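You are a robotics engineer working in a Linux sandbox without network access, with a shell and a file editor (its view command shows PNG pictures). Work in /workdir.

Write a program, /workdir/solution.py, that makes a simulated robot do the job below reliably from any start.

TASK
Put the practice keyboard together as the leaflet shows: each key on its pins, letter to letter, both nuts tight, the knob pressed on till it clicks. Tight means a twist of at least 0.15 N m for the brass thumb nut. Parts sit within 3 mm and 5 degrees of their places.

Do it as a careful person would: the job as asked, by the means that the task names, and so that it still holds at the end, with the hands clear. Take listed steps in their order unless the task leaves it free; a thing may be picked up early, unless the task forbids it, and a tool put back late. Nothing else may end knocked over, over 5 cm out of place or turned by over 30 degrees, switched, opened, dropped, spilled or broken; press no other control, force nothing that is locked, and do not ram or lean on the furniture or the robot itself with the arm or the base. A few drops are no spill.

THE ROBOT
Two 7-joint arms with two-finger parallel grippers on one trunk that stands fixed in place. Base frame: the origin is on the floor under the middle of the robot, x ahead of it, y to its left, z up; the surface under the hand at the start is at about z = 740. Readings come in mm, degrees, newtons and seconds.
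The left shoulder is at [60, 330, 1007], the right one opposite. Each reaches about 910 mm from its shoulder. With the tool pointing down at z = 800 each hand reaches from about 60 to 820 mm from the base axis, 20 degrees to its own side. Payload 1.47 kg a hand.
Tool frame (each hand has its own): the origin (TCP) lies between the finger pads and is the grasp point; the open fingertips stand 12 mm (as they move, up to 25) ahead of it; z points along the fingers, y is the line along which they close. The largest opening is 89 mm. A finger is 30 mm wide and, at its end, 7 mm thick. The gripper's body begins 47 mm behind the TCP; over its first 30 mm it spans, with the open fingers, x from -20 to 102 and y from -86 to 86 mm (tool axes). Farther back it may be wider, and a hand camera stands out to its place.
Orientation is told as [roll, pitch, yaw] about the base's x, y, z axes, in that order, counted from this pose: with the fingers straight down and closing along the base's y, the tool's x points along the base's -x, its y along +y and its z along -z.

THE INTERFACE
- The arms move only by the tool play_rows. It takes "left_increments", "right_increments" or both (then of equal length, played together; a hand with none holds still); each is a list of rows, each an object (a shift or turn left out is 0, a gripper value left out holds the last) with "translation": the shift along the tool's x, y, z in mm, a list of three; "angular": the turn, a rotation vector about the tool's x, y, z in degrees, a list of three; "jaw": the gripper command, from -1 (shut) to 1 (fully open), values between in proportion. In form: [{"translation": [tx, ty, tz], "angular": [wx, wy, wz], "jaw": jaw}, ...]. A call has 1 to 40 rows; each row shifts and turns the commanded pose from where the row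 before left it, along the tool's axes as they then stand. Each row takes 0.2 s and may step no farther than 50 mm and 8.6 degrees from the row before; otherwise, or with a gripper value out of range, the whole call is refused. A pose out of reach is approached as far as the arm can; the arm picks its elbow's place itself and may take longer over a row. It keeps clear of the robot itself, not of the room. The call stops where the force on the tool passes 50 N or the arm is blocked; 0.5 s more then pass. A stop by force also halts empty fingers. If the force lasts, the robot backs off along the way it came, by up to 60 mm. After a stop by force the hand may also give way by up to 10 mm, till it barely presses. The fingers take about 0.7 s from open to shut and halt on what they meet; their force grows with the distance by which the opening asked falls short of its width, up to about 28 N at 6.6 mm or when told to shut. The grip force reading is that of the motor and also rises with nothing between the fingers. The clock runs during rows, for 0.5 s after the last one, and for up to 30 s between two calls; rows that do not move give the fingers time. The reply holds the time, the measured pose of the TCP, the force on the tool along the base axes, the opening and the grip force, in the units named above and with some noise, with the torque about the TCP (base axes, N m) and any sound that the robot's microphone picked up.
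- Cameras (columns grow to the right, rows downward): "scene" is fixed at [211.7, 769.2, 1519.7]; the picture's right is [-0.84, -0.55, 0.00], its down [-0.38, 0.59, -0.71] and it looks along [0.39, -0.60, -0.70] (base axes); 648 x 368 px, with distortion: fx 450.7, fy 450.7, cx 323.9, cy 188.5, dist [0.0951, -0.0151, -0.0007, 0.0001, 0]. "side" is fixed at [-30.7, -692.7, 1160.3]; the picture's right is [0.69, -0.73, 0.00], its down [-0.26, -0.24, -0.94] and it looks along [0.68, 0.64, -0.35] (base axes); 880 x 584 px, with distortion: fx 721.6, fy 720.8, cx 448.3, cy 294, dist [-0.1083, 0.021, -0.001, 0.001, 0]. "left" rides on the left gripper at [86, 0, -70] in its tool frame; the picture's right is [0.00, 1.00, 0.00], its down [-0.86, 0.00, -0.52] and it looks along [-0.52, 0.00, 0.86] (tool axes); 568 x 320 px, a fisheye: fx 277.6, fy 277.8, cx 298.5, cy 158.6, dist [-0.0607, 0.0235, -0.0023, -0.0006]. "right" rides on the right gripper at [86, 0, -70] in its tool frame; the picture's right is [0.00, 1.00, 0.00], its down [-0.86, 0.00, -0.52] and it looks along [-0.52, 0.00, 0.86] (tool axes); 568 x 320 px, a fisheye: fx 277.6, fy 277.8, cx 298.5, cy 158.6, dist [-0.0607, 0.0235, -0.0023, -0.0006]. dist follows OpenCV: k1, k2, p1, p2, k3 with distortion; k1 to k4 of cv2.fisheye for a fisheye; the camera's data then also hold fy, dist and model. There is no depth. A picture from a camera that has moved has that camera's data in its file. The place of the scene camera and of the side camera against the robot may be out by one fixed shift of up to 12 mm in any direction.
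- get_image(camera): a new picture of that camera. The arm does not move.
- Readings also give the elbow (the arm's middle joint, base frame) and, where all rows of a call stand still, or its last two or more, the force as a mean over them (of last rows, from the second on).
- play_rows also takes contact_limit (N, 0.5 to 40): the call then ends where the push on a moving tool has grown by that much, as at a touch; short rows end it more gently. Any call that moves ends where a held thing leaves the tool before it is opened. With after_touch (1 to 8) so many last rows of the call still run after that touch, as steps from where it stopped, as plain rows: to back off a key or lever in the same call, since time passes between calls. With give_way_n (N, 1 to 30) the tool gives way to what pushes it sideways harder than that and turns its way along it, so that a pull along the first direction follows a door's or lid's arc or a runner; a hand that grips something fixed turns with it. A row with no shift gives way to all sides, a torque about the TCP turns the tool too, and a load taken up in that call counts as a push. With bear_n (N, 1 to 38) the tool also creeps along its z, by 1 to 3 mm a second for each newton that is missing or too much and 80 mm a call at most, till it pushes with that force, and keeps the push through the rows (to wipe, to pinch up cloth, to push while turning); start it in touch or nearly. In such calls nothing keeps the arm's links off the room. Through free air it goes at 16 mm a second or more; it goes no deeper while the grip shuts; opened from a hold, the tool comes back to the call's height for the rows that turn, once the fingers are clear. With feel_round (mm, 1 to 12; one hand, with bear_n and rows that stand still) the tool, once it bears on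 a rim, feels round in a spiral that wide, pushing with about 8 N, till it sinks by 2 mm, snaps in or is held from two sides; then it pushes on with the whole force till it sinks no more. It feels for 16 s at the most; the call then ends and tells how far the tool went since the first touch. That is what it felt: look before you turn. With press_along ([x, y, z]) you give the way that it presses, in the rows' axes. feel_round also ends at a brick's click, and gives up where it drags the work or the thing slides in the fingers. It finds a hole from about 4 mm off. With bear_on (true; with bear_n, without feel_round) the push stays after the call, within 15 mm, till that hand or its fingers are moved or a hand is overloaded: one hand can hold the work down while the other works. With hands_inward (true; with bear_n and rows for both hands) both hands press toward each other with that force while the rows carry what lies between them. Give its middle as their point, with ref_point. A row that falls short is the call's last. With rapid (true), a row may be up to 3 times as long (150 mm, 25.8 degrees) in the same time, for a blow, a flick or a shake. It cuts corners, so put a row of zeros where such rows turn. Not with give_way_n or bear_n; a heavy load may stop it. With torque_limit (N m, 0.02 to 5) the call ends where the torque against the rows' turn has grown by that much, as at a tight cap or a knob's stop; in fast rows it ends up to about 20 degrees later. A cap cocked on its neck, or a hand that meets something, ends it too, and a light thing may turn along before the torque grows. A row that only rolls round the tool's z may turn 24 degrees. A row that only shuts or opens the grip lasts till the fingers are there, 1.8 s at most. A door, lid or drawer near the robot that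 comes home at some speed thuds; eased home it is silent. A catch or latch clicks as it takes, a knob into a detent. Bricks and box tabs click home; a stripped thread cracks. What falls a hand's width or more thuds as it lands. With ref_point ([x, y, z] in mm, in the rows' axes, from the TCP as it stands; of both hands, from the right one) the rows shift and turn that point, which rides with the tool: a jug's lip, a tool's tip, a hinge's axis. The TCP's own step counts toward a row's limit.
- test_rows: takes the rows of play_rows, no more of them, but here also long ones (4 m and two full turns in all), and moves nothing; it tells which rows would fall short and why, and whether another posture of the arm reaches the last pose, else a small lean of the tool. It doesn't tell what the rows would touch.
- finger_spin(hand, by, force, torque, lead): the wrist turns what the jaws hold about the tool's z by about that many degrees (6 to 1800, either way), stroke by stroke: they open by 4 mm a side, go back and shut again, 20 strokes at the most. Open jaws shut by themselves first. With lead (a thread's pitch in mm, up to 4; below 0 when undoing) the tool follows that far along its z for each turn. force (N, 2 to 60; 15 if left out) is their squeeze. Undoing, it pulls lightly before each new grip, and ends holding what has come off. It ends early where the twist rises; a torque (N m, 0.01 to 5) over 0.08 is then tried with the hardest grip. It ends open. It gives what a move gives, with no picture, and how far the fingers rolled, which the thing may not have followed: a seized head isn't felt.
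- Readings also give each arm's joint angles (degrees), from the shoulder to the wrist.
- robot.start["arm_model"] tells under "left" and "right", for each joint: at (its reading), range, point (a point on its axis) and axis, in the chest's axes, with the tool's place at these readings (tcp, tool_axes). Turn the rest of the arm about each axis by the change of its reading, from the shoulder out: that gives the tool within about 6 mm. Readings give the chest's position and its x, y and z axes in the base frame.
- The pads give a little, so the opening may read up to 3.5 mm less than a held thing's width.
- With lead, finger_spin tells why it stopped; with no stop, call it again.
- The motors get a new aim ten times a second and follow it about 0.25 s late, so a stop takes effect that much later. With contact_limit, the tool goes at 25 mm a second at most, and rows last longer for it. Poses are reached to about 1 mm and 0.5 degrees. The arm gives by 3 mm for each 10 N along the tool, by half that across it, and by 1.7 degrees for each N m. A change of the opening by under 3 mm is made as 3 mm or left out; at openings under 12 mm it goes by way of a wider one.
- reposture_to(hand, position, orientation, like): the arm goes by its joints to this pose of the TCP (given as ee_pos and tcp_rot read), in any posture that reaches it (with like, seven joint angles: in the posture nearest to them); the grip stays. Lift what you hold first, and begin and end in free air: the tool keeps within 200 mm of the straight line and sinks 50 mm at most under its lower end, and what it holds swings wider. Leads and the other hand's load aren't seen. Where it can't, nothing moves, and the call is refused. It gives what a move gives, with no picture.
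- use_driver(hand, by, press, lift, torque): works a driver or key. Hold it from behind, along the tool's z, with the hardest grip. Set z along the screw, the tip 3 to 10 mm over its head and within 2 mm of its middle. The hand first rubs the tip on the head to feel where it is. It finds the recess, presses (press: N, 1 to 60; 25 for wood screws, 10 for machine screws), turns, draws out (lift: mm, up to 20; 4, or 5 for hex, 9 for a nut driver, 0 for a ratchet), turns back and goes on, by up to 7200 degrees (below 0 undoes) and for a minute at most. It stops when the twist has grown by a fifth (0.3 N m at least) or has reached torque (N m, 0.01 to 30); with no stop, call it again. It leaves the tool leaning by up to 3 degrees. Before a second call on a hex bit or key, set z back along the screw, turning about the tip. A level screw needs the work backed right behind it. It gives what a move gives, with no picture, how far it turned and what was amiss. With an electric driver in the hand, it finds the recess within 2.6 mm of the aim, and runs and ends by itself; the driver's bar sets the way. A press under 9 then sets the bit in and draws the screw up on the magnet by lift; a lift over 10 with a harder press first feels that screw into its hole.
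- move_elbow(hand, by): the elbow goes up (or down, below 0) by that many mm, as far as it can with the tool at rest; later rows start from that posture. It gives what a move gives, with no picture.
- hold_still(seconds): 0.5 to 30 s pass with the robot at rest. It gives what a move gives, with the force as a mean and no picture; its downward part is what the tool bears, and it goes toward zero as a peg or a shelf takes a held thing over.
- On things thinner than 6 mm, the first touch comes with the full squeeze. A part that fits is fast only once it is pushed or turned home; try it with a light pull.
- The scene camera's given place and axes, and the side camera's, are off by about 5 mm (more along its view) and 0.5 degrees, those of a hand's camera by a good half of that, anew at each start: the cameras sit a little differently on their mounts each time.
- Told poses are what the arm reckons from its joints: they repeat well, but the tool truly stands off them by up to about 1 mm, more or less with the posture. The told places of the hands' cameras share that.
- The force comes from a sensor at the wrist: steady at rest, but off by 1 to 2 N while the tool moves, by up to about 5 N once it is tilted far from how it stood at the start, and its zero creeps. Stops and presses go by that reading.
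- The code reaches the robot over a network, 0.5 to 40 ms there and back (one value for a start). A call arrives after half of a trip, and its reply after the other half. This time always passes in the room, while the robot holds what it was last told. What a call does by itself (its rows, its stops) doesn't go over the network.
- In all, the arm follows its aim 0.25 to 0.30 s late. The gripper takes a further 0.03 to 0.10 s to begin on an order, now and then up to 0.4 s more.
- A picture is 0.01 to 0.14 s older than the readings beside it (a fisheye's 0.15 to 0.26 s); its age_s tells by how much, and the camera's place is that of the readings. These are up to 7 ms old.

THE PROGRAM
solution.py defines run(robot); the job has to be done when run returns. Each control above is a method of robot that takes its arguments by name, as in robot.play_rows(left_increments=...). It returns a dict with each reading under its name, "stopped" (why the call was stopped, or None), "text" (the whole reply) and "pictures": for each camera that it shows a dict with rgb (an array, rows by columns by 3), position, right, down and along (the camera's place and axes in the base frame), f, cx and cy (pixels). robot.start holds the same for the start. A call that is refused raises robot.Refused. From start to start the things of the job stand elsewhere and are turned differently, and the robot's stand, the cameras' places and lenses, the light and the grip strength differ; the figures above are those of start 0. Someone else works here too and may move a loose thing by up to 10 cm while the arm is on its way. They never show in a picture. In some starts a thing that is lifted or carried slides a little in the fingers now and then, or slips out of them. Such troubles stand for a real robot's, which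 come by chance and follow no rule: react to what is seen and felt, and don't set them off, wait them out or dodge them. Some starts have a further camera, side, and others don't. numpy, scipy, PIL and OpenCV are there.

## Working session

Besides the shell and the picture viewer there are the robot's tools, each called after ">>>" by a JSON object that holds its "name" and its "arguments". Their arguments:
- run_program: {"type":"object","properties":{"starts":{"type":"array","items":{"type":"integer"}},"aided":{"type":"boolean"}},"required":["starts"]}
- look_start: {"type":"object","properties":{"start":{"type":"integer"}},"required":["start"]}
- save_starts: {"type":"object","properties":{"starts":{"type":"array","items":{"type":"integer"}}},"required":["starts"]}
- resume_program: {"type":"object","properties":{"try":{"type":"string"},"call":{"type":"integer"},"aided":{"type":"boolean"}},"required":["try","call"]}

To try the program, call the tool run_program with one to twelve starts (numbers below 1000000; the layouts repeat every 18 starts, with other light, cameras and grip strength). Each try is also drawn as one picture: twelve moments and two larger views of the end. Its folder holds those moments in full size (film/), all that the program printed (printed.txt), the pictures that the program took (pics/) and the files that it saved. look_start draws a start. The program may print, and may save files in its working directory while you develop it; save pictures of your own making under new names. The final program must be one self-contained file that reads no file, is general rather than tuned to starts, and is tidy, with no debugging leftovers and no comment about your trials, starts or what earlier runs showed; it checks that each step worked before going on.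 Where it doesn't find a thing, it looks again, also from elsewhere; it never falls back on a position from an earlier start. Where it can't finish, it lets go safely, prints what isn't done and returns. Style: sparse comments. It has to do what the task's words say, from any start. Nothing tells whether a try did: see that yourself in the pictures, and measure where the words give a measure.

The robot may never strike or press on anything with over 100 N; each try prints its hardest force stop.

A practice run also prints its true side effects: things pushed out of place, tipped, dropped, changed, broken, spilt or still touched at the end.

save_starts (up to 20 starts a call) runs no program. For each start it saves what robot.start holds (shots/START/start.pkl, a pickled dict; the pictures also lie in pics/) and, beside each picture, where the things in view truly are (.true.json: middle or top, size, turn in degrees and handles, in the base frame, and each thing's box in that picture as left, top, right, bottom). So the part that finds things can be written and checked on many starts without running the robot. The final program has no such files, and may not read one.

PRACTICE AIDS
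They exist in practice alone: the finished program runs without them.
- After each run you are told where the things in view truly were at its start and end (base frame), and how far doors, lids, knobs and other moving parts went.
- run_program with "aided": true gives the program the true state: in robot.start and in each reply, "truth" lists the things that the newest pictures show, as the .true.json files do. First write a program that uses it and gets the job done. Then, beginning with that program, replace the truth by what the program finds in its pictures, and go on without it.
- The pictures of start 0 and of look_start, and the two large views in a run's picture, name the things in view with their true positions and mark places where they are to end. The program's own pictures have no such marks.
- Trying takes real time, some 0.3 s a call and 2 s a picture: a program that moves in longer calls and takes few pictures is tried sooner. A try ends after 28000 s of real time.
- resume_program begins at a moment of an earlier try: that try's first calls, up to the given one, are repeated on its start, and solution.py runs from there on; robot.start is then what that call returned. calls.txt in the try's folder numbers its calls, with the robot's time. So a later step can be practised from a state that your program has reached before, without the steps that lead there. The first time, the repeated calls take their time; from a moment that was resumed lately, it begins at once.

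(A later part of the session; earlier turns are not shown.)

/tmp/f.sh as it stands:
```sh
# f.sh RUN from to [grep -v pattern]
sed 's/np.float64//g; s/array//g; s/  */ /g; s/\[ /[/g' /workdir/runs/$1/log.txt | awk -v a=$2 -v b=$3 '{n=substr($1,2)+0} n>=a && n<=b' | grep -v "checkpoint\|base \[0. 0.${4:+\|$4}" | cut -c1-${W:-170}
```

>>> {"name": "run_program", "arguments": {"starts": [112,113,114,115,116,117,118,119,120,121,122,123]}}

```text
start 112: the program ran to its end; ended at 1034 s after 524 calls; force stops 0; side effects: none; picture: runs/027_start112/film.png
truly, at the start (base frame, mm): low c piano key middle [633.0, 381.0, 748.0], turned 110.0 degrees; black piano key middle [391.0, 141.0, 753.0], turned 103.0 degrees; note d piano key middle [747.0, -303.0, 748.0], turned -18.0 degrees; black piano key middle [382.0, -51.0, 753.0], turned 85.0 degrees; note e piano key middle [573.0, 492.0, 748.0], turned 77.0 degrees; note f piano key middle [585.0, -260.0, 748.0], turned -1.0 degrees; black piano key middle [450.0, -339.0, 753.0], turned -127.0 degrees; note g piano key middle [281.0, 275.0, 748.0], turned 100.0 degrees; black piano key middle [415.0, 426.0, 753.0], turned -5.0 degrees; note a piano key middle [442.0, -172.0, 748.0], turned 79.0 degrees; black piano key middle [637.0, -129.0, 753.0], turned -85.0 degrees; note b piano key middle [849.0, 352.0, 748.0], turned -35.0 degrees; high c piano key middle [642.0, 292.0, 748.0], turned -94.0 degrees; top panel middle [728.0, 87.0, 746.0], turned -83.0 degrees; brass thumb nut middle [613.0, -392.0, 748.0], turned 26.0 degrees; brass thumb nut middle [660.0, -192.0, 748.0], turned 158.0 degrees
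truly, at the end (base frame, mm): low c piano key middle [574.0, 147.0, 770.0], turned -90.0 degrees; black piano key middle [599.0, 110.0, 775.0], turned -90.0 degrees; note d piano key middle [574.0, 124.0, 770.0], turned -90.0 degrees; black piano key middle [599.0, 69.0, 775.0], turned -90.0 degrees; note e piano key middle [574.0, 100.0, 770.0], turned -90.0 degrees; note f piano key middle [574.0, 77.0, 770.0], turned -90.0 degrees; black piano key middle [599.0, 42.0, 775.0], turned -90.0 degrees; note g piano key middle [574.0, 53.0, 770.0], turned -90.0 degrees; black piano key middle [599.0, 138.0, 775.0], turned -90.0 degrees; note a piano key middle [575.0, 29.0, 770.0], turned -90.0 degrees; black piano key middle [599.0, 15.0, 775.0], turned -90.0 degrees; note b piano key middle [574.0, 6.0, 770.0], turned -90.0 degrees; high c piano key middle [574.0, -18.0, 770.0], turned -90.0 degrees; top panel middle [638.0, 89.0, 785.0], turned -90.0 degrees; brass thumb nut middle [638.0, 225.0, 799.0], turned -160.0 degrees; brass thumb nut middle [639.0, -47.0, 799.0], turned 161.0 degrees
The keyboard is together.

start 113: the program ran to its end; ended at 990 s after 506 calls; force stops 0; side effects: none; picture: runs/027_start113/film.png
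truly, at the start (base frame, mm): low c piano key middle [607.0, 324.0, 748.0], turned 102.0 degrees; black piano key middle [440.0, 127.0, 753.0], turned 5.0 degrees; note d piano key middle [722.0, -278.0, 748.0], turned 171.0 degrees; black piano key middle [359.0, -69.0, 753.0], turned -77.0 degrees; note e piano key middle [716.0, 536.0, 748.0], turned 97.0 degrees; note f piano key middle [704.0, -161.0, 748.0], turned -94.0 degrees; black piano key middle [530.0, -297.0, 753.0], turned 102.0 degrees; note g piano key middle [328.0, 333.0, 748.0], turned -146.0 degrees; black piano key middle [444.0, 532.0, 753.0], turned -126.0 degrees; note a piano key middle [538.0, -217.0, 748.0], turned 59.0 degrees; black piano key middle [412.0, 36.0, 753.0], turned 106.0 degrees; note b piano key middle [540.0, 529.0, 748.0], turned 2.0 degrees; high c piano key middle [724.0, 391.0, 748.0], turned 96.0 degrees; top panel middle [710.0, 86.0, 746.0], turned -90.0 degrees; brass thumb nut middle [376.0, -256.0, 748.0], turned -59.0 degrees; brass thumb nut middle [533.0, -361.0, 748.0], turned -120.0 degrees
truly, at the end (base frame, mm): low c piano key middle [574.0, 148.0, 770.0], turned -90.0 degrees; black piano key middle [599.0, 110.0, 775.0], turned -90.0 degrees; note d piano key middle [574.0, 124.0, 770.0], turned -90.0 degrees; black piano key middle [600.0, 16.0, 775.0], turned -90.0 degrees; note e piano key middle [574.0, 101.0, 770.0], turned -90.0 degrees; note f piano key middle [574.0, 77.0, 770.0], turned -90.0 degrees; black piano key middle [599.0, 42.0, 775.0], turned -90.0 degrees; note g piano key middle [574.0, 54.0, 770.0], turned -90.0 degrees; black piano key middle [599.0, 139.0, 775.0], turned -90.0 degrees; note a piano key middle [575.0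, 31.0, 770.0], turned -90.0 degrees; black piano key middle [599.0, 69.0, 775.0], turned -90.0 degrees; note b piano key middle [574.0, 7.0, 770.0], turned -90.0 degrees; high c piano key middle [575.0, -16.0, 770.0], turned -90.0 degrees; top panel middle [639.0, 89.0, 785.0], turned -90.0 degrees; brass thumb nut middle [639.0, -46.0, 799.0], turned -56.0 degrees; brass thumb nut middle [639.0, 226.0, 799.0], turned -78.0 degrees
The keyboard is together.

start 114: the program ran to its end; ended at 1050 s after 534 calls; force stops 0; side effects: none; picture: runs/027_start114/film.png
truly, at the start (base frame, mm): low c piano key middle [751.0, 290.0, 748.0], turned -75.0 degrees; black piano key middle [634.0, 404.0, 753.0], turned -17.0 degrees; note d piano key middle [653.0, -324.0, 748.0], turned 97.0 degrees; black piano key middle [448.0, -136.0, 753.0], turned 4.0 degrees; note e piano key middle [552.0, 562.0, 748.0], turned 64.0 degrees; note f piano key middle [852.0, -321.0, 748.0], turned -33.0 degrees; black piano key middle [358.0, -139.0, 753.0], turned 52.0 degrees; note g piano key middle [517.0, 341.0, 748.0], turned -81.0 degrees; black piano key middle [760.0, 518.0, 753.0], turned -83.0 degrees; note a piano key middle [394.0, 19.0, 748.0], turned -137.0 degrees; black piano key middle [517.0, -159.0, 753.0], turned 180.0 degrees; note b piano key middle [792.0, 415.0, 748.0], turned -74.0 degrees; high c piano key middle [445.0, 475.0, 748.0], turned 97.0 degrees; top panel middle [770.0, 80.0, 746.0], turned -91.0 degrees; brass thumb nut middle [827.0, 71.0, 748.0], turned -171.0 degrees; brass thumb nut middle [682.0, -181.0, 748.0], turned 148.0 degrees
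truly, at the end (base frame, mm): low c piano key middle [624.0, 149.0, 770.0], turned -90.0 degrees; black piano key middle [648.0, 139.0, 775.0], turned -90.0 degrees; note d piano key middle [624.0, 125.0, 770.0], turned -90.0 degrees; black piano key middle [649.0, 43.0, 775.0], turned -90.0 degrees; note e piano key middle [624.0, 101.0, 770.0], turned -90.0 degrees; note f piano key middle [624.0, 78.0, 770.0], turned -90.0 degrees; black piano key middle [649.0, 69.0, 775.0], turned -90.0 degrees; note g piano key middle [624.0, 55.0, 770.0], turned -90.0 degrees; black piano key middle [649.0, 110.0, 775.0], turned -90.0 degrees; note a piano key middle [624.0, 31.0, 770.0], turned -90.0 degrees; black piano key middle [649.0, 16.0, 775.0], turned -90.0 degrees; note b piano key middle [624.0, 8.0, 770.0], turned -90.0 degrees; high c piano key middle [624.0, -16.0, 770.0], turned -90.0 degrees; top panel middle [688.0, 91.0, 785.0], turned -90.0 degrees; brass thumb nut middle [688.0, 226.0, 799.0], turned -128.0 degrees; brass thumb nut middle [688.0, -46.0, 799.0], turned 152.0 degrees
The keyboard is together.

start 115: the program ran to its end; ended at 1084 s after 569 calls; force stops 0; side effects: none; picture: runs/027_start115/film.png
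truly, at the start (base frame, mm): low c piano key middle [723.0, 284.0, 748.0], turned -89.0 degrees; black piano key middle [501.0, 237.0, 753.0], turned -83.0 degrees; note d piano key middle [770.0, -361.0, 748.0], turned -127.0 degrees; black piano key middle [377.0, 73.0, 753.0], turned -75.0 degrees; note e piano key middle [381.0, 428.0, 748.0], turned -120.0 degrees; note f piano key middle [698.0, -210.0, 748.0], turned -88.0 degrees; black piano key middle [482.0, -376.0, 753.0], turned -59.0 degrees; note g piano key middle [554.0, 358.0, 748.0], turned 122.0 degrees; black piano key middle [704.0, 493.0, 753.0], turned 39.0 degrees; note a piano key middle [576.0, -219.0, 748.0], turned 7.0 degrees; black piano key middle [692.0, -155.0, 753.0], turned -104.0 degrees; note b piano key middle [841.0, 350.0, 748.0], turned 84.0 degrees; high c piano key middle [703.0, 230.0, 748.0], turned -100.0 degrees; top panel middle [735.0, 30.0, 746.0], turned -88.0 degrees; brass thumb nut middle [511.0, -176.0, 748.0], turned 45.0 degrees; brass thumb nut middle [533.0, -440.0, 748.0], turned 3.0 degrees
truly, at the end (base frame, mm): low c piano key middle [574.0, 99.0, 770.0], turned -90.0 degrees; black piano key middle [599.0, 89.0, 775.0], turned -90.0 degrees; note d piano key middle [574.0, 75.0, 770.0], turned -90.0 degrees; black piano key middle [599.0, 61.0, 775.0], turned -89.0 degrees; note e piano key middle [575.0, 52.0, 770.0], turned -90.0 degrees; note f piano key middle [575.0, 28.0, 770.0], turned -90.0 degrees; black piano key middle [599.0, -7.0, 775.0], turned -90.0 degrees; note g piano key middle [574.0, 5.0, 770.0], turned -90.0 degrees; black piano key middle [599.0, 20.0, 775.0], turned -90.0 degrees; note a piano key middle [575.0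, -18.0, 770.0], turned -90.0 degrees; black piano key middle [599.0, -34.0, 775.0], turned -90.0 degrees; note b piano key middle [575.0, -42.0, 770.0], turned -90.0 degrees; high c piano key middle [575.0, -66.0, 770.0], turned -90.0 degrees; top panel middle [638.0, 41.0, 785.0], turned -90.0 degrees; brass thumb nut middle [639.0, -95.0, 799.0], turned 34.0 degrees; brass thumb nut middle [638.0, 177.0, 799.0], turned -162.0 degrees
The keyboard is together.

start 116: the program ran to its end; ended at 1230 s after 640 calls; force stops 0; side effects: none; picture: runs/027_start116/film.png
truly, at the start (base frame, mm): low c piano key middle [700.0, 353.0, 748.0], turned -91.0 degrees; black piano key middle [545.0, 282.0, 753.0], turned -93.0 degrees; note d piano key middle [433.0, -223.0, 748.0], turned -92.0 degrees; black piano key middle [879.0, -256.0, 753.0], turned -114.0 degrees; note e piano key middle [523.0, 422.0, 748.0], turned -67.0 degrees; note f piano key middle [706.0, -193.0, 748.0], turned 74.0 degrees; black piano key middle [459.0, -286.0, 753.0], turned -85.0 degrees; note g piano key middle [486.0, 340.0, 748.0], turned -83.0 degrees; black piano key middle [363.0, 201.0, 753.0], turned 147.0 degrees; note a piano key middle [504.0, -150.0, 748.0], turned -116.0 degrees; black piano key middle [609.0, -273.0, 753.0], turned -77.0 degrees; note b piano key middle [759.0, 409.0, 748.0], turned -85.0 degrees; high c piano key middle [696.0, 305.0, 748.0], turned -88.0 degrees; top panel middle [745.0, 59.0, 746.0], turned -93.0 degrees; brass thumb nut middle [403.0, 64.0, 748.0], turned -145.0 degrees; brass thumb nut middle [663.0, -338.0, 748.0], turned -179.0 degrees
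truly, at the end (base frame, mm): low c piano key middle [574.0, 149.0, 770.0], turned -90.0 degrees; black piano key middle [599.0, 112.0, 775.0], turned -89.0 degrees; note d piano key middle [574.0, 125.0, 770.0], turned -90.0 degrees; black piano key middle [599.0, 70.0, 775.0], turned -90.0 degrees; note e piano key middle [574.0, 101.0, 770.0], turned -89.0 degrees; note f piano key middle [574.0, 78.0, 770.0], turned -89.0 degrees; black piano key middle [600.0, 44.0, 775.0], turned -89.0 degrees; note g piano key middle [574.0, 55.0, 770.0], turned -89.0 degrees; black piano key middle [598.0, 140.0, 775.0], turned -89.0 degrees; note a piano key middle [575.0, 31.0, 770.0], turned -90.0 degrees; black piano key middle [599.0, 17.0, 775.0], turned -90.0 degrees; note b piano key middle [575.0, 7.0, 770.0], turned -90.0 degrees; high c piano key middle [575.0, -16.0, 770.0], turned -90.0 degrees; top panel middle [638.0, 91.0, 785.0], turned -90.0 degrees; brass thumb nut middle [640.0, -45.0, 799.0], turned -27.0 degrees; brass thumb nut middle [637.0, 227.0, 799.0], turned -4.0 degrees
The keyboard is together.

start 117: the program ran to its end; ended at 1206 s after 613 calls; force stops 0; side effects: none; picture: runs/027_start117/film.png
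truly, at the start (base frame, mm): low c piano key middle [592.0, 419.0, 748.0], turned -22.0 degrees; black piano key middle [432.0, 106.0, 753.0], turned -163.0 degrees; note d piano key middle [518.0, -222.0, 748.0], turned -85.0 degrees; black piano key middle [579.0, -153.0, 753.0], turned -109.0 degrees; note e piano key middle [493.0, 489.0, 748.0], turned -176.0 degrees; note f piano key middle [771.0, -228.0, 748.0], turned 89.0 degrees; black piano key middle [719.0, -359.0, 753.0], turned 61.0 degrees; note g piano key middle [367.0, 208.0, 748.0], turned -99.0 degrees; black piano key middle [684.0, 598.0, 753.0], turned -62.0 degrees; note a piano key middle [426.0, -158.0, 748.0], turned -77.0 degrees; black piano key middle [661.0, -254.0, 753.0], turned 2.0 degrees; note b piano key middle [749.0, 451.0, 748.0], turned -172.0 degrees; high c piano key middle [639.0, 308.0, 748.0], turned -97.0 degrees; top panel middle [715.0, 119.0, 746.0], turned -92.0 degrees; brass thumb nut middle [796.0, -297.0, 748.0], turned 98.0 degrees; brass thumb nut middle [735.0, -283.0, 748.0], turned 12.0 degrees
truly, at the end (base frame, mm): low c piano key middle [573.0, 148.0, 770.0], turned -91.0 degrees; black piano key middle [598.0, 109.0, 775.0], turned -91.0 degrees; note d piano key middle [573.0, 124.0, 770.0], turned -90.0 degrees; black piano key middle [596.0, 15.0, 775.0], turned -91.0 degrees; note e piano key middle [573.0, 101.0, 770.0], turned -91.0 degrees; note f piano key middle [573.0, 77.0, 770.0], turned -90.0 degrees; black piano key middle [598.0, 138.0, 775.0], turned -91.0 degrees; note g piano key middle [573.0, 54.0, 770.0], turned -90.0 degrees; black piano key middle [597.0, 68.0, 775.0], turned -91.0 degrees; note a piano key middle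 [572.0, 30.0, 770.0], turned -91.0 degrees; black piano key middle [597.0, 41.0, 775.0], turned -90.0 degrees; note b piano key middle [572.0, 7.0, 770.0], turned -91.0 degrees; high c piano key middle [571.0, -17.0, 770.0], turned -90.0 degrees; top panel middle [636.0, 88.0, 785.0], turned -90.0 degrees; brass thumb nut middle [638.0, 224.0, 799.0], turned -129.0 degrees; brass thumb nut middle [635.0, -48.0, 799.0], turned 16.0 degrees
The keyboard is together.

start 118: the program ran to its end; ended at 1370 s after 686 calls; force stops 0; side effects: none; picture: runs/027_start118/film.png
truly, at the start (base frame, mm): low c piano key middle [679.0, 340.0, 748.0], turned -92.0 degrees; black piano key middle [418.0, 348.0, 753.0], turned -81.0 degrees; note d piano key middle [467.0, -178.0, 748.0], turned 49.0 degrees; black piano key middle [395.0, -292.0, 753.0], turned -73.0 degrees; note e piano key middle [533.0, 402.0, 748.0], turned -89.0 degrees; note f piano key middle [801.0, -316.0, 748.0], turned -156.0 degrees; black piano key middle [609.0, -365.0, 753.0], turned -119.0 degrees; note g piano key middle [453.0, 555.0, 748.0], turned -134.0 degrees; black piano key middle [529.0, 301.0, 753.0], turned -89.0 degrees; note a piano key middle [425.0, 215.0, 748.0], turned -16.0 degrees; black piano key middle [418.0, -21.0, 753.0], turned 16.0 degrees; note b piano key middle [656.0, 478.0, 748.0], turned -68.0 degrees; high c piano key middle [696.0, 289.0, 748.0], turned -87.0 degrees; top panel middle [737.0, 102.0, 746.0], turned -100.0 degrees; brass thumb nut middle [628.0, -117.0, 748.0], turned -6.0 degrees; brass thumb nut middle [894.0, -157.0, 748.0], turned -14.0 degrees
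truly, at the end (base frame, mm): low c piano key middle [577.0, 149.0, 770.0], turned -91.0 degrees; black piano key middle [601.0, 112.0, 775.0], turned -90.0 degrees; note d piano key middle [576.0, 126.0, 770.0], turned -90.0 degrees; black piano key middle [601.0, 70.0, 775.0], turned -90.0 degrees; note e piano key middle [577.0, 103.0, 770.0], turned -90.0 degrees; note f piano key middle [577.0, 79.0, 770.0], turned -90.0 degrees; black piano key middle [601.0, 17.0, 775.0], turned -91.0 degrees; note g piano key middle [576.0, 56.0, 770.0], turned -90.0 degrees; black piano key middle [602.0, 140.0, 775.0], turned -90.0 degrees; note a piano key middle [577.0, 32.0, 770.0], turned -90.0 degrees; black piano key middle [601.0, 43.0, 775.0], turned -90.0 degrees; note b piano key middle [576.0, 9.0, 770.0], turned -90.0 degrees; high c piano key middle [576.0, -15.0, 770.0], turned -90.0 degrees; top panel middle [640.0, 91.0, 785.0], turned -90.0 degrees; brass thumb nut middle [640.0, -45.0, 799.0], turned 30.0 degrees; brass thumb nut middle [641.0, 227.0, 799.0], turned 10.0 degrees
The keyboard is together.

start 119: the program ran to its end; ended at 1125 s after 570 calls; force stops 0; side effects: none; picture: runs/027_start119/film.png
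truly, at the start (base frame, mm): low c piano key middle [688.0, 352.0, 748.0], turned -88.0 degrees; black piano key middle [351.0, 220.0, 753.0], turned 71.0 degrees; note d piano key middle [402.0, -108.0, 748.0], turned -86.0 degrees; black piano key middle [365.0, -61.0, 753.0], turned 81.0 degrees; note e piano key middle [510.0, 551.0, 748.0], turned 108.0 degrees; note f piano key middle [732.0, -248.0, 748.0], turned -74.0 degrees; black piano key middle [464.0, -240.0, 753.0], turned -157.0 degrees; note g piano key middle [477.0, 385.0, 748.0], turned 93.0 degrees; black piano key middle [627.0, 467.0, 753.0], turned 109.0 degrees; note a piano key middle [576.0, -126.0, 748.0], turned -66.0 degrees; black piano key middle [727.0, -181.0, 753.0], turned 95.0 degrees; note b piano key middle [807.0, 502.0, 748.0], turned 156.0 degrees; high c piano key middle [678.0, 289.0, 748.0], turned -99.0 degrees; top panel middle [733.0, 76.0, 746.0], turned -95.0 degrees; brass thumb nut middle [412.0, 2.0, 748.0], turned 154.0 degrees; brass thumb nut middle [572.0, -294.0, 748.0], turned 34.0 degrees
truly, at the end (base frame, mm): low c piano key middle [574.0, 148.0, 770.0], turned -90.0 degrees; black piano key middle [599.0, 140.0, 775.0], turned -90.0 degrees; note d piano key middle [574.0, 125.0, 770.0], turned -90.0 degrees; black piano key middle [599.0, 70.0, 775.0], turned -90.0 degrees; note e piano key middle [574.0, 102.0, 770.0], turned -90.0 degrees; note f piano key middle [574.0, 78.0, 770.0], turned -90.0 degrees; black piano key middle [599.0, 16.0, 775.0], turned -90.0 degrees; note g piano key middle [574.0, 54.0, 770.0], turned -90.0 degrees; black piano key middle [599.0, 111.0, 775.0], turned -90.0 degrees; note a piano key middle [575.0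, 31.0, 770.0], turned -90.0 degrees; black piano key middle [600.0, 43.0, 775.0], turned -90.0 degrees; note b piano key middle [575.0, 7.0, 770.0], turned -90.0 degrees; high c piano key middle [575.0, -16.0, 770.0], turned -90.0 degrees; top panel middle [639.0, 91.0, 785.0], turned -89.0 degrees; brass thumb nut middle [639.0, -45.0, 799.0], turned -118.0 degrees; brass thumb nut middle [638.0, 227.0, 799.0], turned 143.0 degrees
The keyboard is together.

start 120: the program ran to its end; ended at 1166 s after 583 calls; force stops 0; side effects: none; picture: runs/027_start120/film.png
truly, at the start (base frame, mm): low c piano key middle [540.0, 626.0, 748.0], turned -53.0 degrees; black piano key middle [409.0, 338.0, 753.0], turned -7.0 degrees; note d piano key middle [705.0, -148.0, 748.0], turned -57.0 degrees; black piano key middle [416.0, 12.0, 753.0], turned 117.0 degrees; note e piano key middle [574.0, 505.0, 748.0], turned -86.0 degrees; note f piano key middle [692.0, -15.0, 748.0], turned -97.0 degrees; black piano key middle [538.0, -152.0, 753.0], turned -151.0 degrees; note g piano key middle [575.0, 449.0, 748.0], turned -90.0 degrees; black piano key middle [642.0, 593.0, 753.0], turned 14.0 degrees; note a piano key middle [577.0, -65.0, 748.0], turned -93.0 degrees; black piano key middle [538.0, -253.0, 753.0], turned 68.0 degrees; note b piano key middle [850.0, 448.0, 748.0], turned -75.0 degrees; high c piano key middle [658.0, 387.0, 748.0], turned 93.0 degrees; top panel middle [767.0, 177.0, 746.0], turned -87.0 degrees; brass thumb nut middle [823.0, -214.0, 748.0], turned -84.0 degrees; brass thumb nut middle [415.0, -69.0, 748.0], turned 58.0 degrees
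truly, at the end (base frame, mm): low c piano key middle [625.0, 248.0, 770.0], turned -90.0 degrees; black piano key middle [649.0, 142.0, 775.0], turned -90.0 degrees; note d piano key middle [624.0, 225.0, 770.0], turned -90.0 degrees; black piano key middle [649.0, 169.0, 775.0], turned -90.0 degrees; note e piano key middle [624.0, 201.0, 770.0], turned -90.0 degrees; note f piano key middle [624.0, 177.0, 770.0], turned -90.0 degrees; black piano key middle [649.0, 210.0, 775.0], turned -90.0 degrees; note g piano key middle [624.0, 155.0, 770.0], turned -90.0 degrees; black piano key middle [648.0, 115.0, 775.0], turned -90.0 degrees; note a piano key middle [623.0, 131.0, 770.0], turned -91.0 degrees; black piano key middle [649.0, 239.0, 775.0], turned -91.0 degrees; note b piano key middle [623.0, 108.0, 770.0], turned -91.0 degrees; high c piano key middle [623.0, 84.0, 770.0], turned -90.0 degrees; top panel middle [688.0, 190.0, 785.0], turned -90.0 degrees; brass thumb nut middle [689.0, 326.0, 799.0], turned 51.0 degrees; brass thumb nut middle [687.0, 54.0, 799.0], turned 169.0 degrees
The keyboard is together.

start 121: the program ran to its end; ended at 1139 s after 574 calls; force stops 0; side effects: none; picture: runs/027_start121/film.png
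truly, at the start (base frame, mm): low c piano key middle [700.0, 305.0, 748.0], turned -98.0 degrees; black piano key middle [553.0, 475.0, 753.0], turned -87.0 degrees; note d piano key middle [827.0, -276.0, 748.0], turned 104.0 degrees; black piano key middle [672.0, -135.0, 753.0], turned 85.0 degrees; note e piano key middle [397.0, 414.0, 748.0], turned 64.0 degrees; note f piano key middle [523.0, -167.0, 748.0], turned -104.0 degrees; black piano key middle [516.0, -342.0, 753.0], turned -48.0 degrees; note g piano key middle [464.0, 293.0, 748.0], turned -60.0 degrees; black piano key middle [680.0, 517.0, 753.0], turned 135.0 degrees; note a piano key middle [474.0, -250.0, 748.0], turned -88.0 degrees; black piano key middle [633.0, -224.0, 753.0], turned -89.0 degrees; note b piano key middle [659.0, 371.0, 748.0], turned -82.0 degrees; high c piano key middle [686.0, 232.0, 748.0], turned -90.0 degrees; top panel middle [722.0, 53.0, 746.0], turned -91.0 degrees; brass thumb nut middle [654.0, -281.0, 748.0], turned -52.0 degrees; brass thumb nut middle [754.0, -129.0, 748.0], turned -174.0 degrees
truly, at the end (base frame, mm): low c piano key middle [575.0, 98.0, 770.0], turned -90.0 degrees; black piano key middle [600.0, 60.0, 775.0], turned -90.0 degrees; note d piano key middle [575.0, 74.0, 770.0], turned -90.0 degrees; black piano key middle [601.0, -8.0, 775.0], turned -90.0 degrees; note e piano key middle [575.0, 51.0, 770.0], turned -90.0 degrees; note f piano key middle [575.0, 27.0, 770.0], turned -90.0 degrees; black piano key middle [600.0, -35.0, 775.0], turned -90.0 degrees; note g piano key middle [575.0, 4.0, 770.0], turned -90.0 degrees; black piano key middle [600.0, 88.0, 775.0], turned -90.0 degrees; note a piano key middle [575.0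, -20.0, 770.0], turned -90.0 degrees; black piano key middle [600.0, 19.0, 775.0], turned -90.0 degrees; note b piano key middle [575.0, -43.0, 770.0], turned -90.0 degrees; high c piano key middle [575.0, -67.0, 770.0], turned -90.0 degrees; top panel middle [639.0, 39.0, 785.0], turned -90.0 degrees; brass thumb nut middle [640.0, -97.0, 799.0], turned -42.0 degrees; brass thumb nut middle [639.0, 175.0, 799.0], turned -30.0 degrees
The keyboard is together.

start 122: the program ran to its end; ended at 1616 s after 877 calls; force stops 0; side effects: rd leaflet was pushed out of place; picture: runs/027_start122/film.png
truly, at the start (base frame, mm): low c piano key middle [607.0, 387.0, 748.0], turned -21.0 degrees; black piano key middle [451.0, 434.0, 753.0], turned 150.0 degrees; note d piano key middle [474.0, -203.0, 748.0], turned -72.0 degrees; black piano key middle [378.0, 15.0, 753.0], turned 166.0 degrees; note e piano key middle [376.0, 164.0, 748.0], turned 8.0 degrees; note f piano key middle [795.0, -114.0, 748.0], turned -58.0 degrees; black piano key middle [602.0, -64.0, 753.0], turned -75.0 degrees; note g piano key middle [709.0, 376.0, 748.0], turned -11.0 degrees; black piano key middle [435.0, 542.0, 753.0], turned 123.0 degrees; note a piano key middle [473.0, -134.0, 748.0], turned 88.0 degrees; black piano key middle [516.0, -308.0, 753.0], turned -97.0 degrees; note b piano key middle [847.0, 471.0, 748.0], turned -102.0 degrees; high c piano key middle [641.0, 512.0, 748.0], turned -92.0 degrees; top panel middle [733.0, 105.0, 746.0], turned 95.0 degrees; brass thumb nut middle [711.0, -230.0, 748.0], turned -125.0 degrees; brass thumb nut middle [658.0, -224.0, 748.0], turned -2.0 degrees
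truly, at the end (base frame, mm): low c piano key middle [574.0, 198.0, 770.0], turned -90.0 degrees; black piano key middle [599.0, 161.0, 775.0], turned -90.0 degrees; note d piano key middle [574.0, 175.0, 770.0], turned -90.0 degrees; black piano key middle [599.0, 66.0, 775.0], turned -90.0 degrees; note e piano key middle [574.0, 151.0, 770.0], turned -90.0 degrees; note f piano key middle [574.0, 128.0, 770.0], turned -90.0 degrees; black piano key middle [598.0, 92.0, 775.0], turned -90.0 degrees; note g piano key middle [574.0, 104.0, 770.0], turned -90.0 degrees; black piano key middle [599.0, 189.0, 775.0], turned -89.0 degrees; note a piano key middle [575.0, 81.0, 770.0], turned -90.0 degrees; black piano key middle [598.0, 120.0, 775.0], turned -90.0 degrees; note b piano key middle [574.0, 58.0, 770.0], turned -90.0 degrees; high c piano key middle [575.0, 34.0, 770.0], turned -90.0 degrees; top panel middle [638.0, 140.0, 785.0], turned 90.0 degrees; brass thumb nut middle [638.0, 276.0, 799.0], turned -82.0 degrees; brass thumb nut middle [638.0, 4.0, 799.0], turned 5.0 degrees
The keyboard is together.

start 123: the program ran to its end; ended at 1100 s after 563 calls; force stops 0; side effects: none; picture: runs/027_start123/film.png
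truly, at the start (base frame, mm): low c piano key middle [708.0, 357.0, 748.0], turned -95.0 degrees; black piano key middle [417.0, 70.0, 753.0], turned 115.0 degrees; note d piano key middle [553.0, -106.0, 748.0], turned 89.0 degrees; black piano key middle [644.0, -239.0, 753.0], turned 96.0 degrees; note e piano key middle [471.0, 427.0, 748.0], turned -72.0 degrees; note f piano key middle [753.0, -315.0, 748.0], turned -5.0 degrees; black piano key middle [654.0, -385.0, 753.0], turned 106.0 degrees; note g piano key middle [420.0, 288.0, 748.0], turned -82.0 degrees; black piano key middle [537.0, 572.0, 753.0], turned -113.0 degrees; note a piano key middle [498.0, -214.0, 748.0], turned 67.0 degrees; black piano key middle [717.0, -153.0, 753.0], turned -76.0 degrees; note b piano key middle [678.0, 446.0, 748.0], turned -85.0 degrees; high c piano key middle [674.0, 297.0, 748.0], turned 88.0 degrees; top panel middle [731.0, 96.0, 746.0], turned -81.0 degrees; brass thumb nut middle [606.0, -187.0, 748.0], turned 5.0 degrees; brass thumb nut middle [364.0, -229.0, 748.0], turned -109.0 degrees
truly, at the end (base frame, mm): low c piano key middle [574.0, 148.0, 770.0], turned -90.0 degrees; black piano key middle [599.0, 110.0, 775.0], turned -90.0 degrees; note d piano key middle [574.0, 125.0, 770.0], turned -90.0 degrees; black piano key middle [599.0, 16.0, 775.0], turned -90.0 degrees; note e piano key middle [574.0, 101.0, 770.0], turned -90.0 degrees; note f piano key middle [574.0, 77.0, 770.0], turned -90.0 degrees; black piano key middle [600.0, 43.0, 775.0], turned -90.0 degrees; note g piano key middle [574.0, 54.0, 770.0], turned -90.0 degrees; black piano key middle [599.0, 139.0, 775.0], turned -90.0 degrees; note a piano key middle [575.0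, 30.0, 770.0], turned -90.0 degrees; black piano key middle [599.0, 69.0, 775.0], turned -90.0 degrees; note b piano key middle [575.0, 7.0, 770.0], turned -90.0 degrees; high c piano key middle [575.0, -17.0, 770.0], turned -89.0 degrees; top panel middle [638.0, 90.0, 785.0], turned -90.0 degrees; brass thumb nut middle [639.0, -46.0, 799.0], turned 5.0 degrees; brass thumb nut middle [638.0, 226.0, 799.0], turned -68.0 degrees
The keyboard is together.
```

```bash
cd /workdir; for s in $(seq 112 123); do echo "== $s $(grep -o 'hardest press[^|]*' runs/027_start$s/mycalls.txt | tail -1)"; grep -E "TROUBLE|strays|lift off|inspect|missed|pressed 3 .*xx|NOT SEATED|drag|cut short|unflip" runs/027_start$s/log.txt | cut -c1-210 | head -30; done
```

```text
== 112 
== 113 
== 114 
== 115 
== 116 
[363 524] TROUBLE the left arm was stopped: stopped in row 4 (left hand): the held thing left the tool; the commanded pose is now the measured one [ 463.9 -130.2  846.3]
[386 561] inspect A 0 -> 0 3 0.96 [ 498.79 -152.53  748.14] -117
== 117 
[129 188] TROUBLE the right arm was stopped: stopped in row 5 (right hand): the held thing left the tool; the commanded pose is now the measured one [ 728.2 -362.8  852.8]
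[149 233] inspect black key -90 -> -90 2 0.86 [ 715.88 -368.23  745.39] 48
[363 565] TROUBLE the left arm was stopped: stopped in row 4 (left hand): the held thing left the tool; the commanded pose is now the measured one [324.  215.  843.9]
[387 600] inspect G 0 -> 0 3 0.87 [366.62 209.37 747.89] -98
== 118 
[273 417] NOT SEATED
[276 420] NOT SEATED
[280 428] TROUBLE the E is not on its pins [530.1 100.  823.7]
[285 438] unflip [-127.8  -19.4  152.   113.3   11.6   50.  -161.7] [  7.9 -11.7   9.2 117.2   1.8  74.2 -73.5] [ 459.5  199.8 1040. ]
[306 477] strays 0:0.63 90:0.73 180:0.51 -90:0.67 [-9.78 -0.4  32.5 ]
[315 505] strays 0:0.57 90:0.66 180:0.35 -90:0.64 [-9.63 -0.78 33.28]
[604 1225] NOT SEATED
[607 1228] NOT SEATED
[607 1228] TROUBLE the nut did not come tight [631.4 213.7 883.8]
[612 1236] unflip [-138.7  -30.9  143.5   95.3   20.6   60.6 -146.6] [  8.5 -11.5   8.7 117.    1.7  74.4 -73.5] [ 459.5  199.9 1039.9]
[633 1264] strays 0:0.72 90:0.55 180:0.73 [-135.65   65.19   55.65]
[642 1282] strays 0:0.78 90:0.66 180:0.80 [-136.54   65.71   55.3 ]
== 119 
[441 787] TROUBLE the right arm was stopped: stopped in row 8 (right hand): the held thing left the tool; the commanded pose is now the measured one [ 577.3 -132.   791.6]
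[447 801] unflip [-130.1  -26.1  147.1  105.4   17.2   53.5  131.8] [  8.  -11.6   9.1 117.    1.8  74.4 -73.5] [ 459.5 -200.3 1040. ]
[465 826] inspect nut 180 -> 180 3 0.85 [ 542.82 -167.86  747.93] 90
[487 859] inspect nut 90 -> 90 3 0.73 [ 508.39 -172.23  751.68] 118
[509 897] inspect nut 0 -> 0 3 0.77 [ 533.78 -122.91  749.07] 120
== 120 
[383 579] TROUBLE a place was out of the left arm's reach [658.4 479.  786.9]
[388 592] unflip [-174.8  -36.9  154.5   86.9   17.1   60.1 -175. ] [  8.  -11.5   9.1 117.    1.8  74.3 -73.7] [ 460.   199.6 1039.7]
[407 619] inspect B 0 -> 0 3 0.96 [699.1  504.14 748.14] -60
== 121 
[472 838] missed 0.0 0.0
[474 840] TROUBLE the fingers missed the nut [409.5 117.  786.4]
[495 870] inspect nut 0 -> 0 3 0.95 [400.39  31.64 749.01] 0
== 122 
[392 536] TROUBLE the B did not go down [527.1  56.8 813. ]
[485 651] NOT SEATED
[488 654] NOT SEATED
[492 661] TROUBLE the high C is not on its pins [527.2  33.9 831.4]
[516 699] strays 0:0.88 90:0.85 180:0.90 -90:0.85 [105.2   26.75  47.72]
[525 727] strays 0:0.75 90:0.70 180:0.75 -90:0.70 [64.56 87.29 45.81]
[525 727] lift off [65, 94, 100, 136, 184, 184, 280] ('left', array([  0.  , -46.  ,  27.63]), (89.99999999999999, array([ 0., -0.])), np.float64(22.5))
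[531 750] missed 38.898462840779445 34.8
[533 752] TROUBLE the fingers missed the high C [659.7  33.9 895.8]
[557 792] strays 0:0.86 90:0.91 180:0.86 -90:0.91 [101.64  28.88  42.67]
[566 820] strays 0:0.84 90:0.79 180:0.84 -90:0.80 [22.31 89.78 44.69]
[566 820] lift off [70, 76, 106, 137, 185, 185, 280] ('left', array([  1.58, -64.  ,  29.65]), (89.99999999999999, array([0., 5.])), np.float64(22.5))
[572 842] missed 39.851410580700694 34.0
[574 844] TROUBLE the fingers missed the high C [665.7  56.5 894.2]
[598 884] strays 0:0.91 90:0.94 180:0.91 -90:0.90 [ -4.52 110.9   18.06]
[609 915] strays 0:0.90 90:0.84 180:0.82 -90:0.84 [105.47   0.46  29.82]
[627 945] missed 19.20543877957007 57.2
[629 947] TROUBLE the fingers missed the top panel [711.3 146.8 809. ]
[644 970] inspect top panel 0 -> 0 1 0.73 [718.98 115.81 745.21] 101
[655 990] TROUBLE the left arm was stopped: stopped in row 4 (left hand): the held thing left the tool; the commanded pose is now the measured one [726.2  77.3 840.2]
[672 1019] inspect top panel 0 -> 0 1 0.71 [716.53 113.44 745.27] 100
[683 1039] TROUBLE the left arm was stopped: stopped in row 2 (left hand): the held thing left the tool; the commanded pose is now the measured one [724.3  74.2 777. ]
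[700 1070] inspect top panel 0 -> 0 1 0.72 [717.18 113.   745.4 ] -79
[712 1091] TROUBLE the left arm was stopped: stopped in row 5 (left hand): the held thing left the tool; the commanded pose is now the measured one [723.3  73.8 838.7]
[729 1120] inspect top panel 0 -> 0 1 0.69 [715.47 109.7  745.18] -81
== 123 
```

View /workdir/runs/027_start122/film.png

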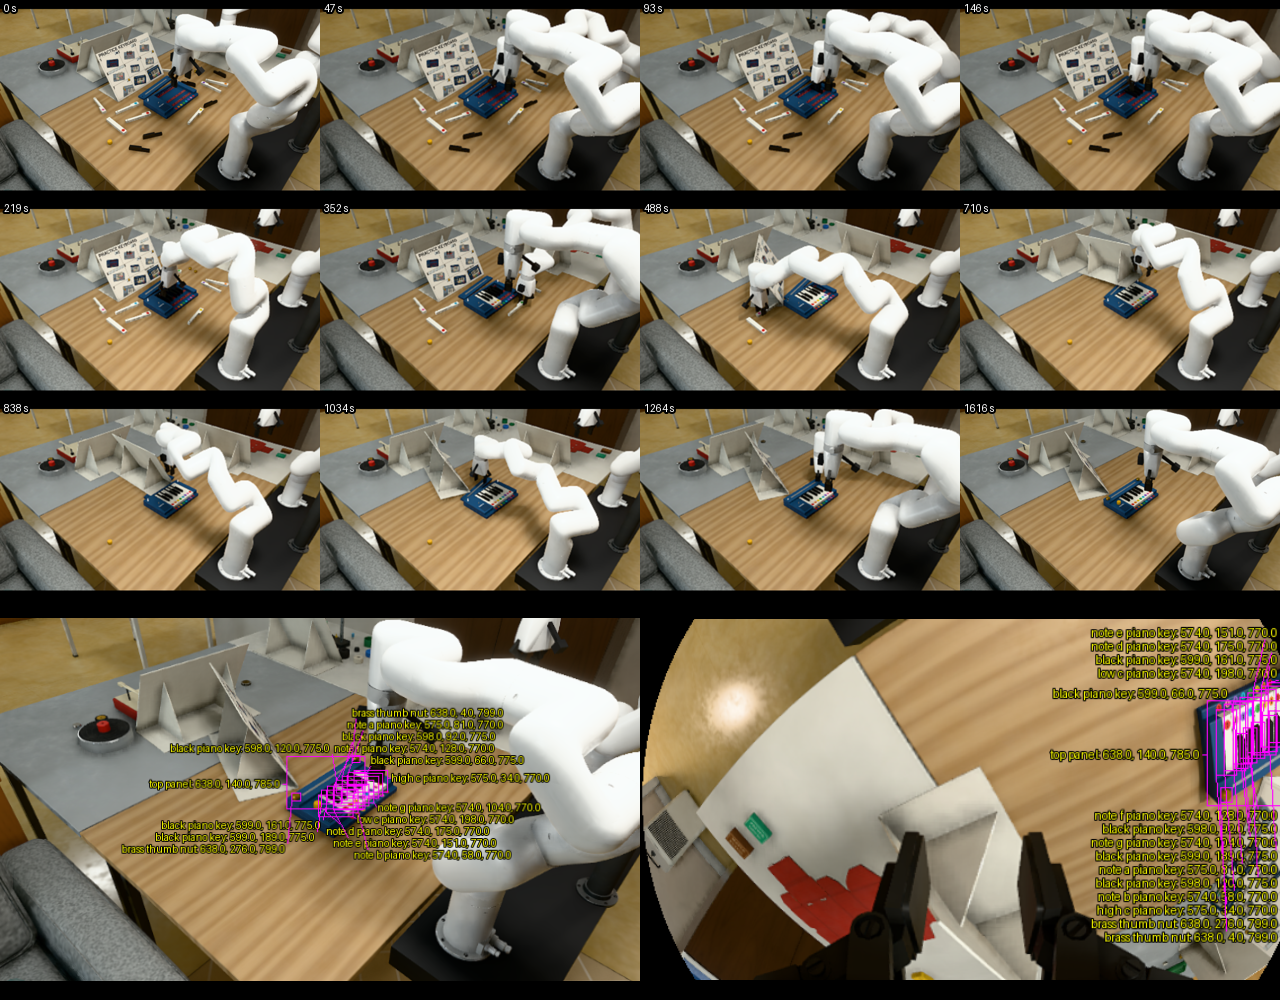

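```bash
cd /workdir; W=170 sh /tmp/f.sh 027_start122 300 365 | grep -v " base " ; cat /tmp/c.py | head -20
```

```text
[300 414] down -0.6 [-0.35 0.12 0.56 0.1 0.1 -0.03] [0.1 0.1 -0.1 0. 0.01 0. ]
[305 418] view 47 left
[305 418] seated G [-0.48 0.21 -0.34 -0.09 -0.03 0.33] 1.1 112 0.76 dot 24
[305 418] plan A 0 [473.45 -134.85 747.95] left 25 38.5
[308 425] view 48 left
[308 425] take A 0 0.94 0 [0.58 1.7 0.28 -0. -0. -0.61]
[313 431] gripped 0.0 22.4 [0.85 -0.42 1.76 -0. -0.1 -0.15]
[317 440] view 49 left
[317 440] held [-1.31 -0.37 1.71 -0.06 1.37 0.29] 76 0.89 dot 23 22.4
[322 446] down 1.0 [-0.87 -0.35 -1.03 -0.2 -0.1 -0.1 ] [-0.1 0.2 1.6 0.05 0.02 0. ]
[327 450] view 50 left
[327 450] seated A [0.08 -0.27 1.2 -0.55 -0.01 0.3 ] 2.0 104 0.71 dot 24
[327 450] plan B 0 [846.93 470.51 748.15] left 1032 38.5
[327 450] fetch B left 57 [-0. -67.77 30.2 ] (89.99999999999999, ([12., -0.])) [698. 384. 740.] 180
[331 463] view 51 left
[331 463] take B 0 0.95 0 [-0.14 -0.13 0.3 -0. -0. 0.03]
[336 470] gripped 0.0 22.4 [-0.13 0.55 -0.02 -0. 0.2 -0.01]
[337 471] travel left 140 2 [698. 451.65 786.25]
[339 478] laid 6.44962227213341 22.4
[341 480] plan B 0 [698. 383. 748.] left 25 38.5
[344 482] view 52 left
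[344 482] take B 0 0.81 0 [-0.99 0.01 0.45 -0. -0. -0.48]
[349 488] gripped 0.0 22.4 [0.11 0.04 0.19 0.1 -0. -0.08]
[354 501] view 53 left
[354 501] held [-0.79 -0.36 1.53 -0.05 0.66 0.53] 55 0.71 dot 23 22.4
[359 507] down 13.1 [-0.87 0.03 -13.05 -0. -0.2 -0.1 ] [0. 0.3 0.2 -0.05 -0.06 0. ]
[365 512] down 10.9 [-0.91 0.93 -10.85 -0. -0.2 -0. ] [0. 0.3 0.1 -0.04 -0.03 -0.01]
import re,sys
r,a,b=sys.argv[1],int(sys.argv[2]),int(sys.argv[3])
for l in open(f'/workdir/runs/{r}/mycalls.txt'):
    n=int(l.split()[0])
    if a<=n<=b:
        o=re.findall(r'\{.*?\}',l)[0]; t=re.sub(r'\{.*?\}','',l); g=re.findall(r'\[[^\]]*\]',t)
        if len(g)<4: continue
        o=re.sub(r"'(l|r)\w+_increments': ",r'\1',o).replace("'contact_limit': ",'c')
        print(n,l.split()[1],l.split()[2][:4],o,*[x.replace(', ',' ') for x in g[:3+('-m' in sys.argv)]],t.split(']')[4].split('[')[0].strip(),*([g[4].replace(', ',' ')] if '-j' in sys.argv else []),t.split(']')[-1].replace('the force on the tool changed by as much as was asked','TOUCH').replace('the commanded pose','CP')[:int(sys.argv[4]) if len(sys.argv)>4 and sys.argv[4].isdigit() else 60].strip())
```

```bash
cd /workdir/dev; sed -n '/    def sweep/,$p' p1_core.py
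```

```text
    def sweep(self, start, goal, wind):
        """Poses from start to goal that turn the wrist the way it can go; also the final winding."""
        end = self.winding(goal, wind)
        if not -6 <= end <= 366:
            end %= 360
        lean, lean_end = split(start)[1], split(goal)[1]
        shift = goal[:3, 3] - start[:3, 3]
        yaw_change = self.side * (end - wind) + self.bearing(goal[:3, 3]) - self.bearing(start[:3, 3])
        count = math.ceil(max(np.linalg.norm(shift) / 45, (abs(yaw_change) + np.linalg.norm(lean_end - lean)) / 7.3))
        poses = []
        for part in np.r_[0.35, 1:count, count - 0.35] / count if count > 1 else []:
            position = start[:3, 3] + shift * part
            yaw = self.bearing(position) + self.side * (wind + (end - wind) * part)
            poses.append(self.within_reach(tool(position, yaw, lean + (lean_end - lean) * part), 4))
        return poses + [goal], end

    def path(self, goals):
        poses, last, wind = [], self.aim, self.wind
        for goal in goals:
            more, wind = self.sweep(last, goal, wind)
            poses += more
            last = goal
        return poses

    def move(self, *goals, **options):
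        self.follow(self.path(goals), **options)

    def settle(self, goal):
        """Moves to a pose nearby and corrects till the readings agree with it."""
        self.move(goal)
        for _ in range(3):
            error = difference(self.pose, goal)
            if within(error * (1, 1, 0.4, 0.5, 0.5, 1), 0.35, 0.17):
                break
            self.follow([nudged(self.aim, 0.85 * error)])

    def touch(self, goal, limit, step):
        """Goes straight to the goal unless it meets something; tells how many mm were left."""
        start, way = self.aim, goal[:3, 3] - self.aim[:3, 3]
        rows = self.rows([goal], max(step, np.linalg.norm(way) / 39))
        if not self.play(rows, contact_limit=limit):
            if self.hindered():
                self.balk([start, goal])
            self.aim = goal.copy()
            return 0.0
        part = np.clip((self.pose[:3, 3] - start[:3, 3]) @ way / (way @ way), 0, 1)
        self.aim = frame(start[:3, 3] + part * way, start[:3, :3] @ turn(part * turn_of(start[:3, :3].T @ goal[:3, :3])))
        return max(0.01, (1 - part) * float(np.linalg.norm(way)))

    def bear(self, rows, force):
        """Plays rows while pushing along the tool."""
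        stopped = self.play(rows, bear_n=force)
        self.resync()
        if stopped:
            raise Trouble(f"the {self.name} arm was stopped: {stopped}")

    def unwind(self):
        """Turns the wrist away from its end stop, if it stands near it."""
        angle = self.read("joint angles")[6]
        if abs(angle) > 160:
            self.follow([frame(self.aim[:3, 3], turn([0, 0, -math.copysign(25, angle) * self.side]) @ self.aim[:3, :3])])

    def unflip(self):
        """Takes an arm whose shoulder or wrist has flipped over back to its usual posture, high over the table."""
        angles = self.read("joint angles")
        if angles[5] < 0 or max(abs(angles[[0, 2, 4]])) > 120:
            position = [460.0, 200.0 * self.side, 1040.0]
            up = self.within_reach(raised(self.aim, max(0, 960 - self.aim[2, 3])))
            self.play(self.rows([up, frame(position, self.aim[:3, :3])])[:40])
            self.call("reposture_to", hand=self.name, position=position, orientation=[0, 0, 90 * self.side],
                      like=[0, 0, 0, 105, 0, 75, -70])
            log('unflip', angles, self.read("joint angles"), self.pose[:3, 3])  #dev
            self.balked = []
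            self.resync()
            self.lift_elbow()

    def lift_elbow(self):
        """Brings an elbow that has swung out to a side back up, clear of what stands round the table."""
        line = self.aim[:3, 3] - WRIST_LENGTH * self.aim[:3, 2] - self.shoulder
        line /= np.linalg.norm(line)
        out = self.read("elbow") - self.shoulder
        out -= (out @ line) * line
        top = np.linalg.norm(out) * np.linalg.norm(line[:2])
        if out[2] < 0.87 * top and top - out[2] > 10:
            before = (self.pose, self.read("elbow"), self.read("joint angles"))  #dev
            with contextlib.suppress(Trouble):
                self.call("move_elbow", hand=self.name, by=float(top - out[2]))
            log('elbow', round(top - out[2]), before[1], self.read("elbow"), before[2][6], self.read("joint angles")[6], difference(before[0], self.pose), self.reply['stopped'])  #dev
            self.resync()

    def grip(self, opening):
        for _ in range(3):
            if not self.play([{"jaw": jaw_for(opening)}]):
                break
            self.resync()
        return self.opening

    def rest(self):
        """Waits till the arm stands; the commanded pose is the running mean of what the readings then say of it."""
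        self.call("hold_still", seconds=0.5)
        if not self.astray():
            self.trust = min(self.trust + 1, 8)
            self.aim = nudged(self.aim, self.error() / self.trust)

    def look(self):
        self.rest()
        picture = self.robot.get_image(camera=self.name)["pictures"][self.name]
        return View(picture, self.name, self.opening, self.mount, self.pose)

    def eye_on(self, target, distance, yaw, pitch=0.0, most=270):
        """The tool pose from which the hand's camera looks at a point."""
        for more in range(0, 90, 5):
            pose = frame(target, turn([0, 0, yaw + self.side * more]) @ turn([0, pitch, 0]) @ DOWN @ MOUNT[:3, :3])
            pose = pose @ frame((0, 0, -distance)) @ inverse(MOUNT)
            if 15 < self.winding(pose) < most:
                break
        return self.within_reach(pose)


def jaw_for(opening):
    return float(np.clip(opening / 44.5 - 1, -1, 1))
```

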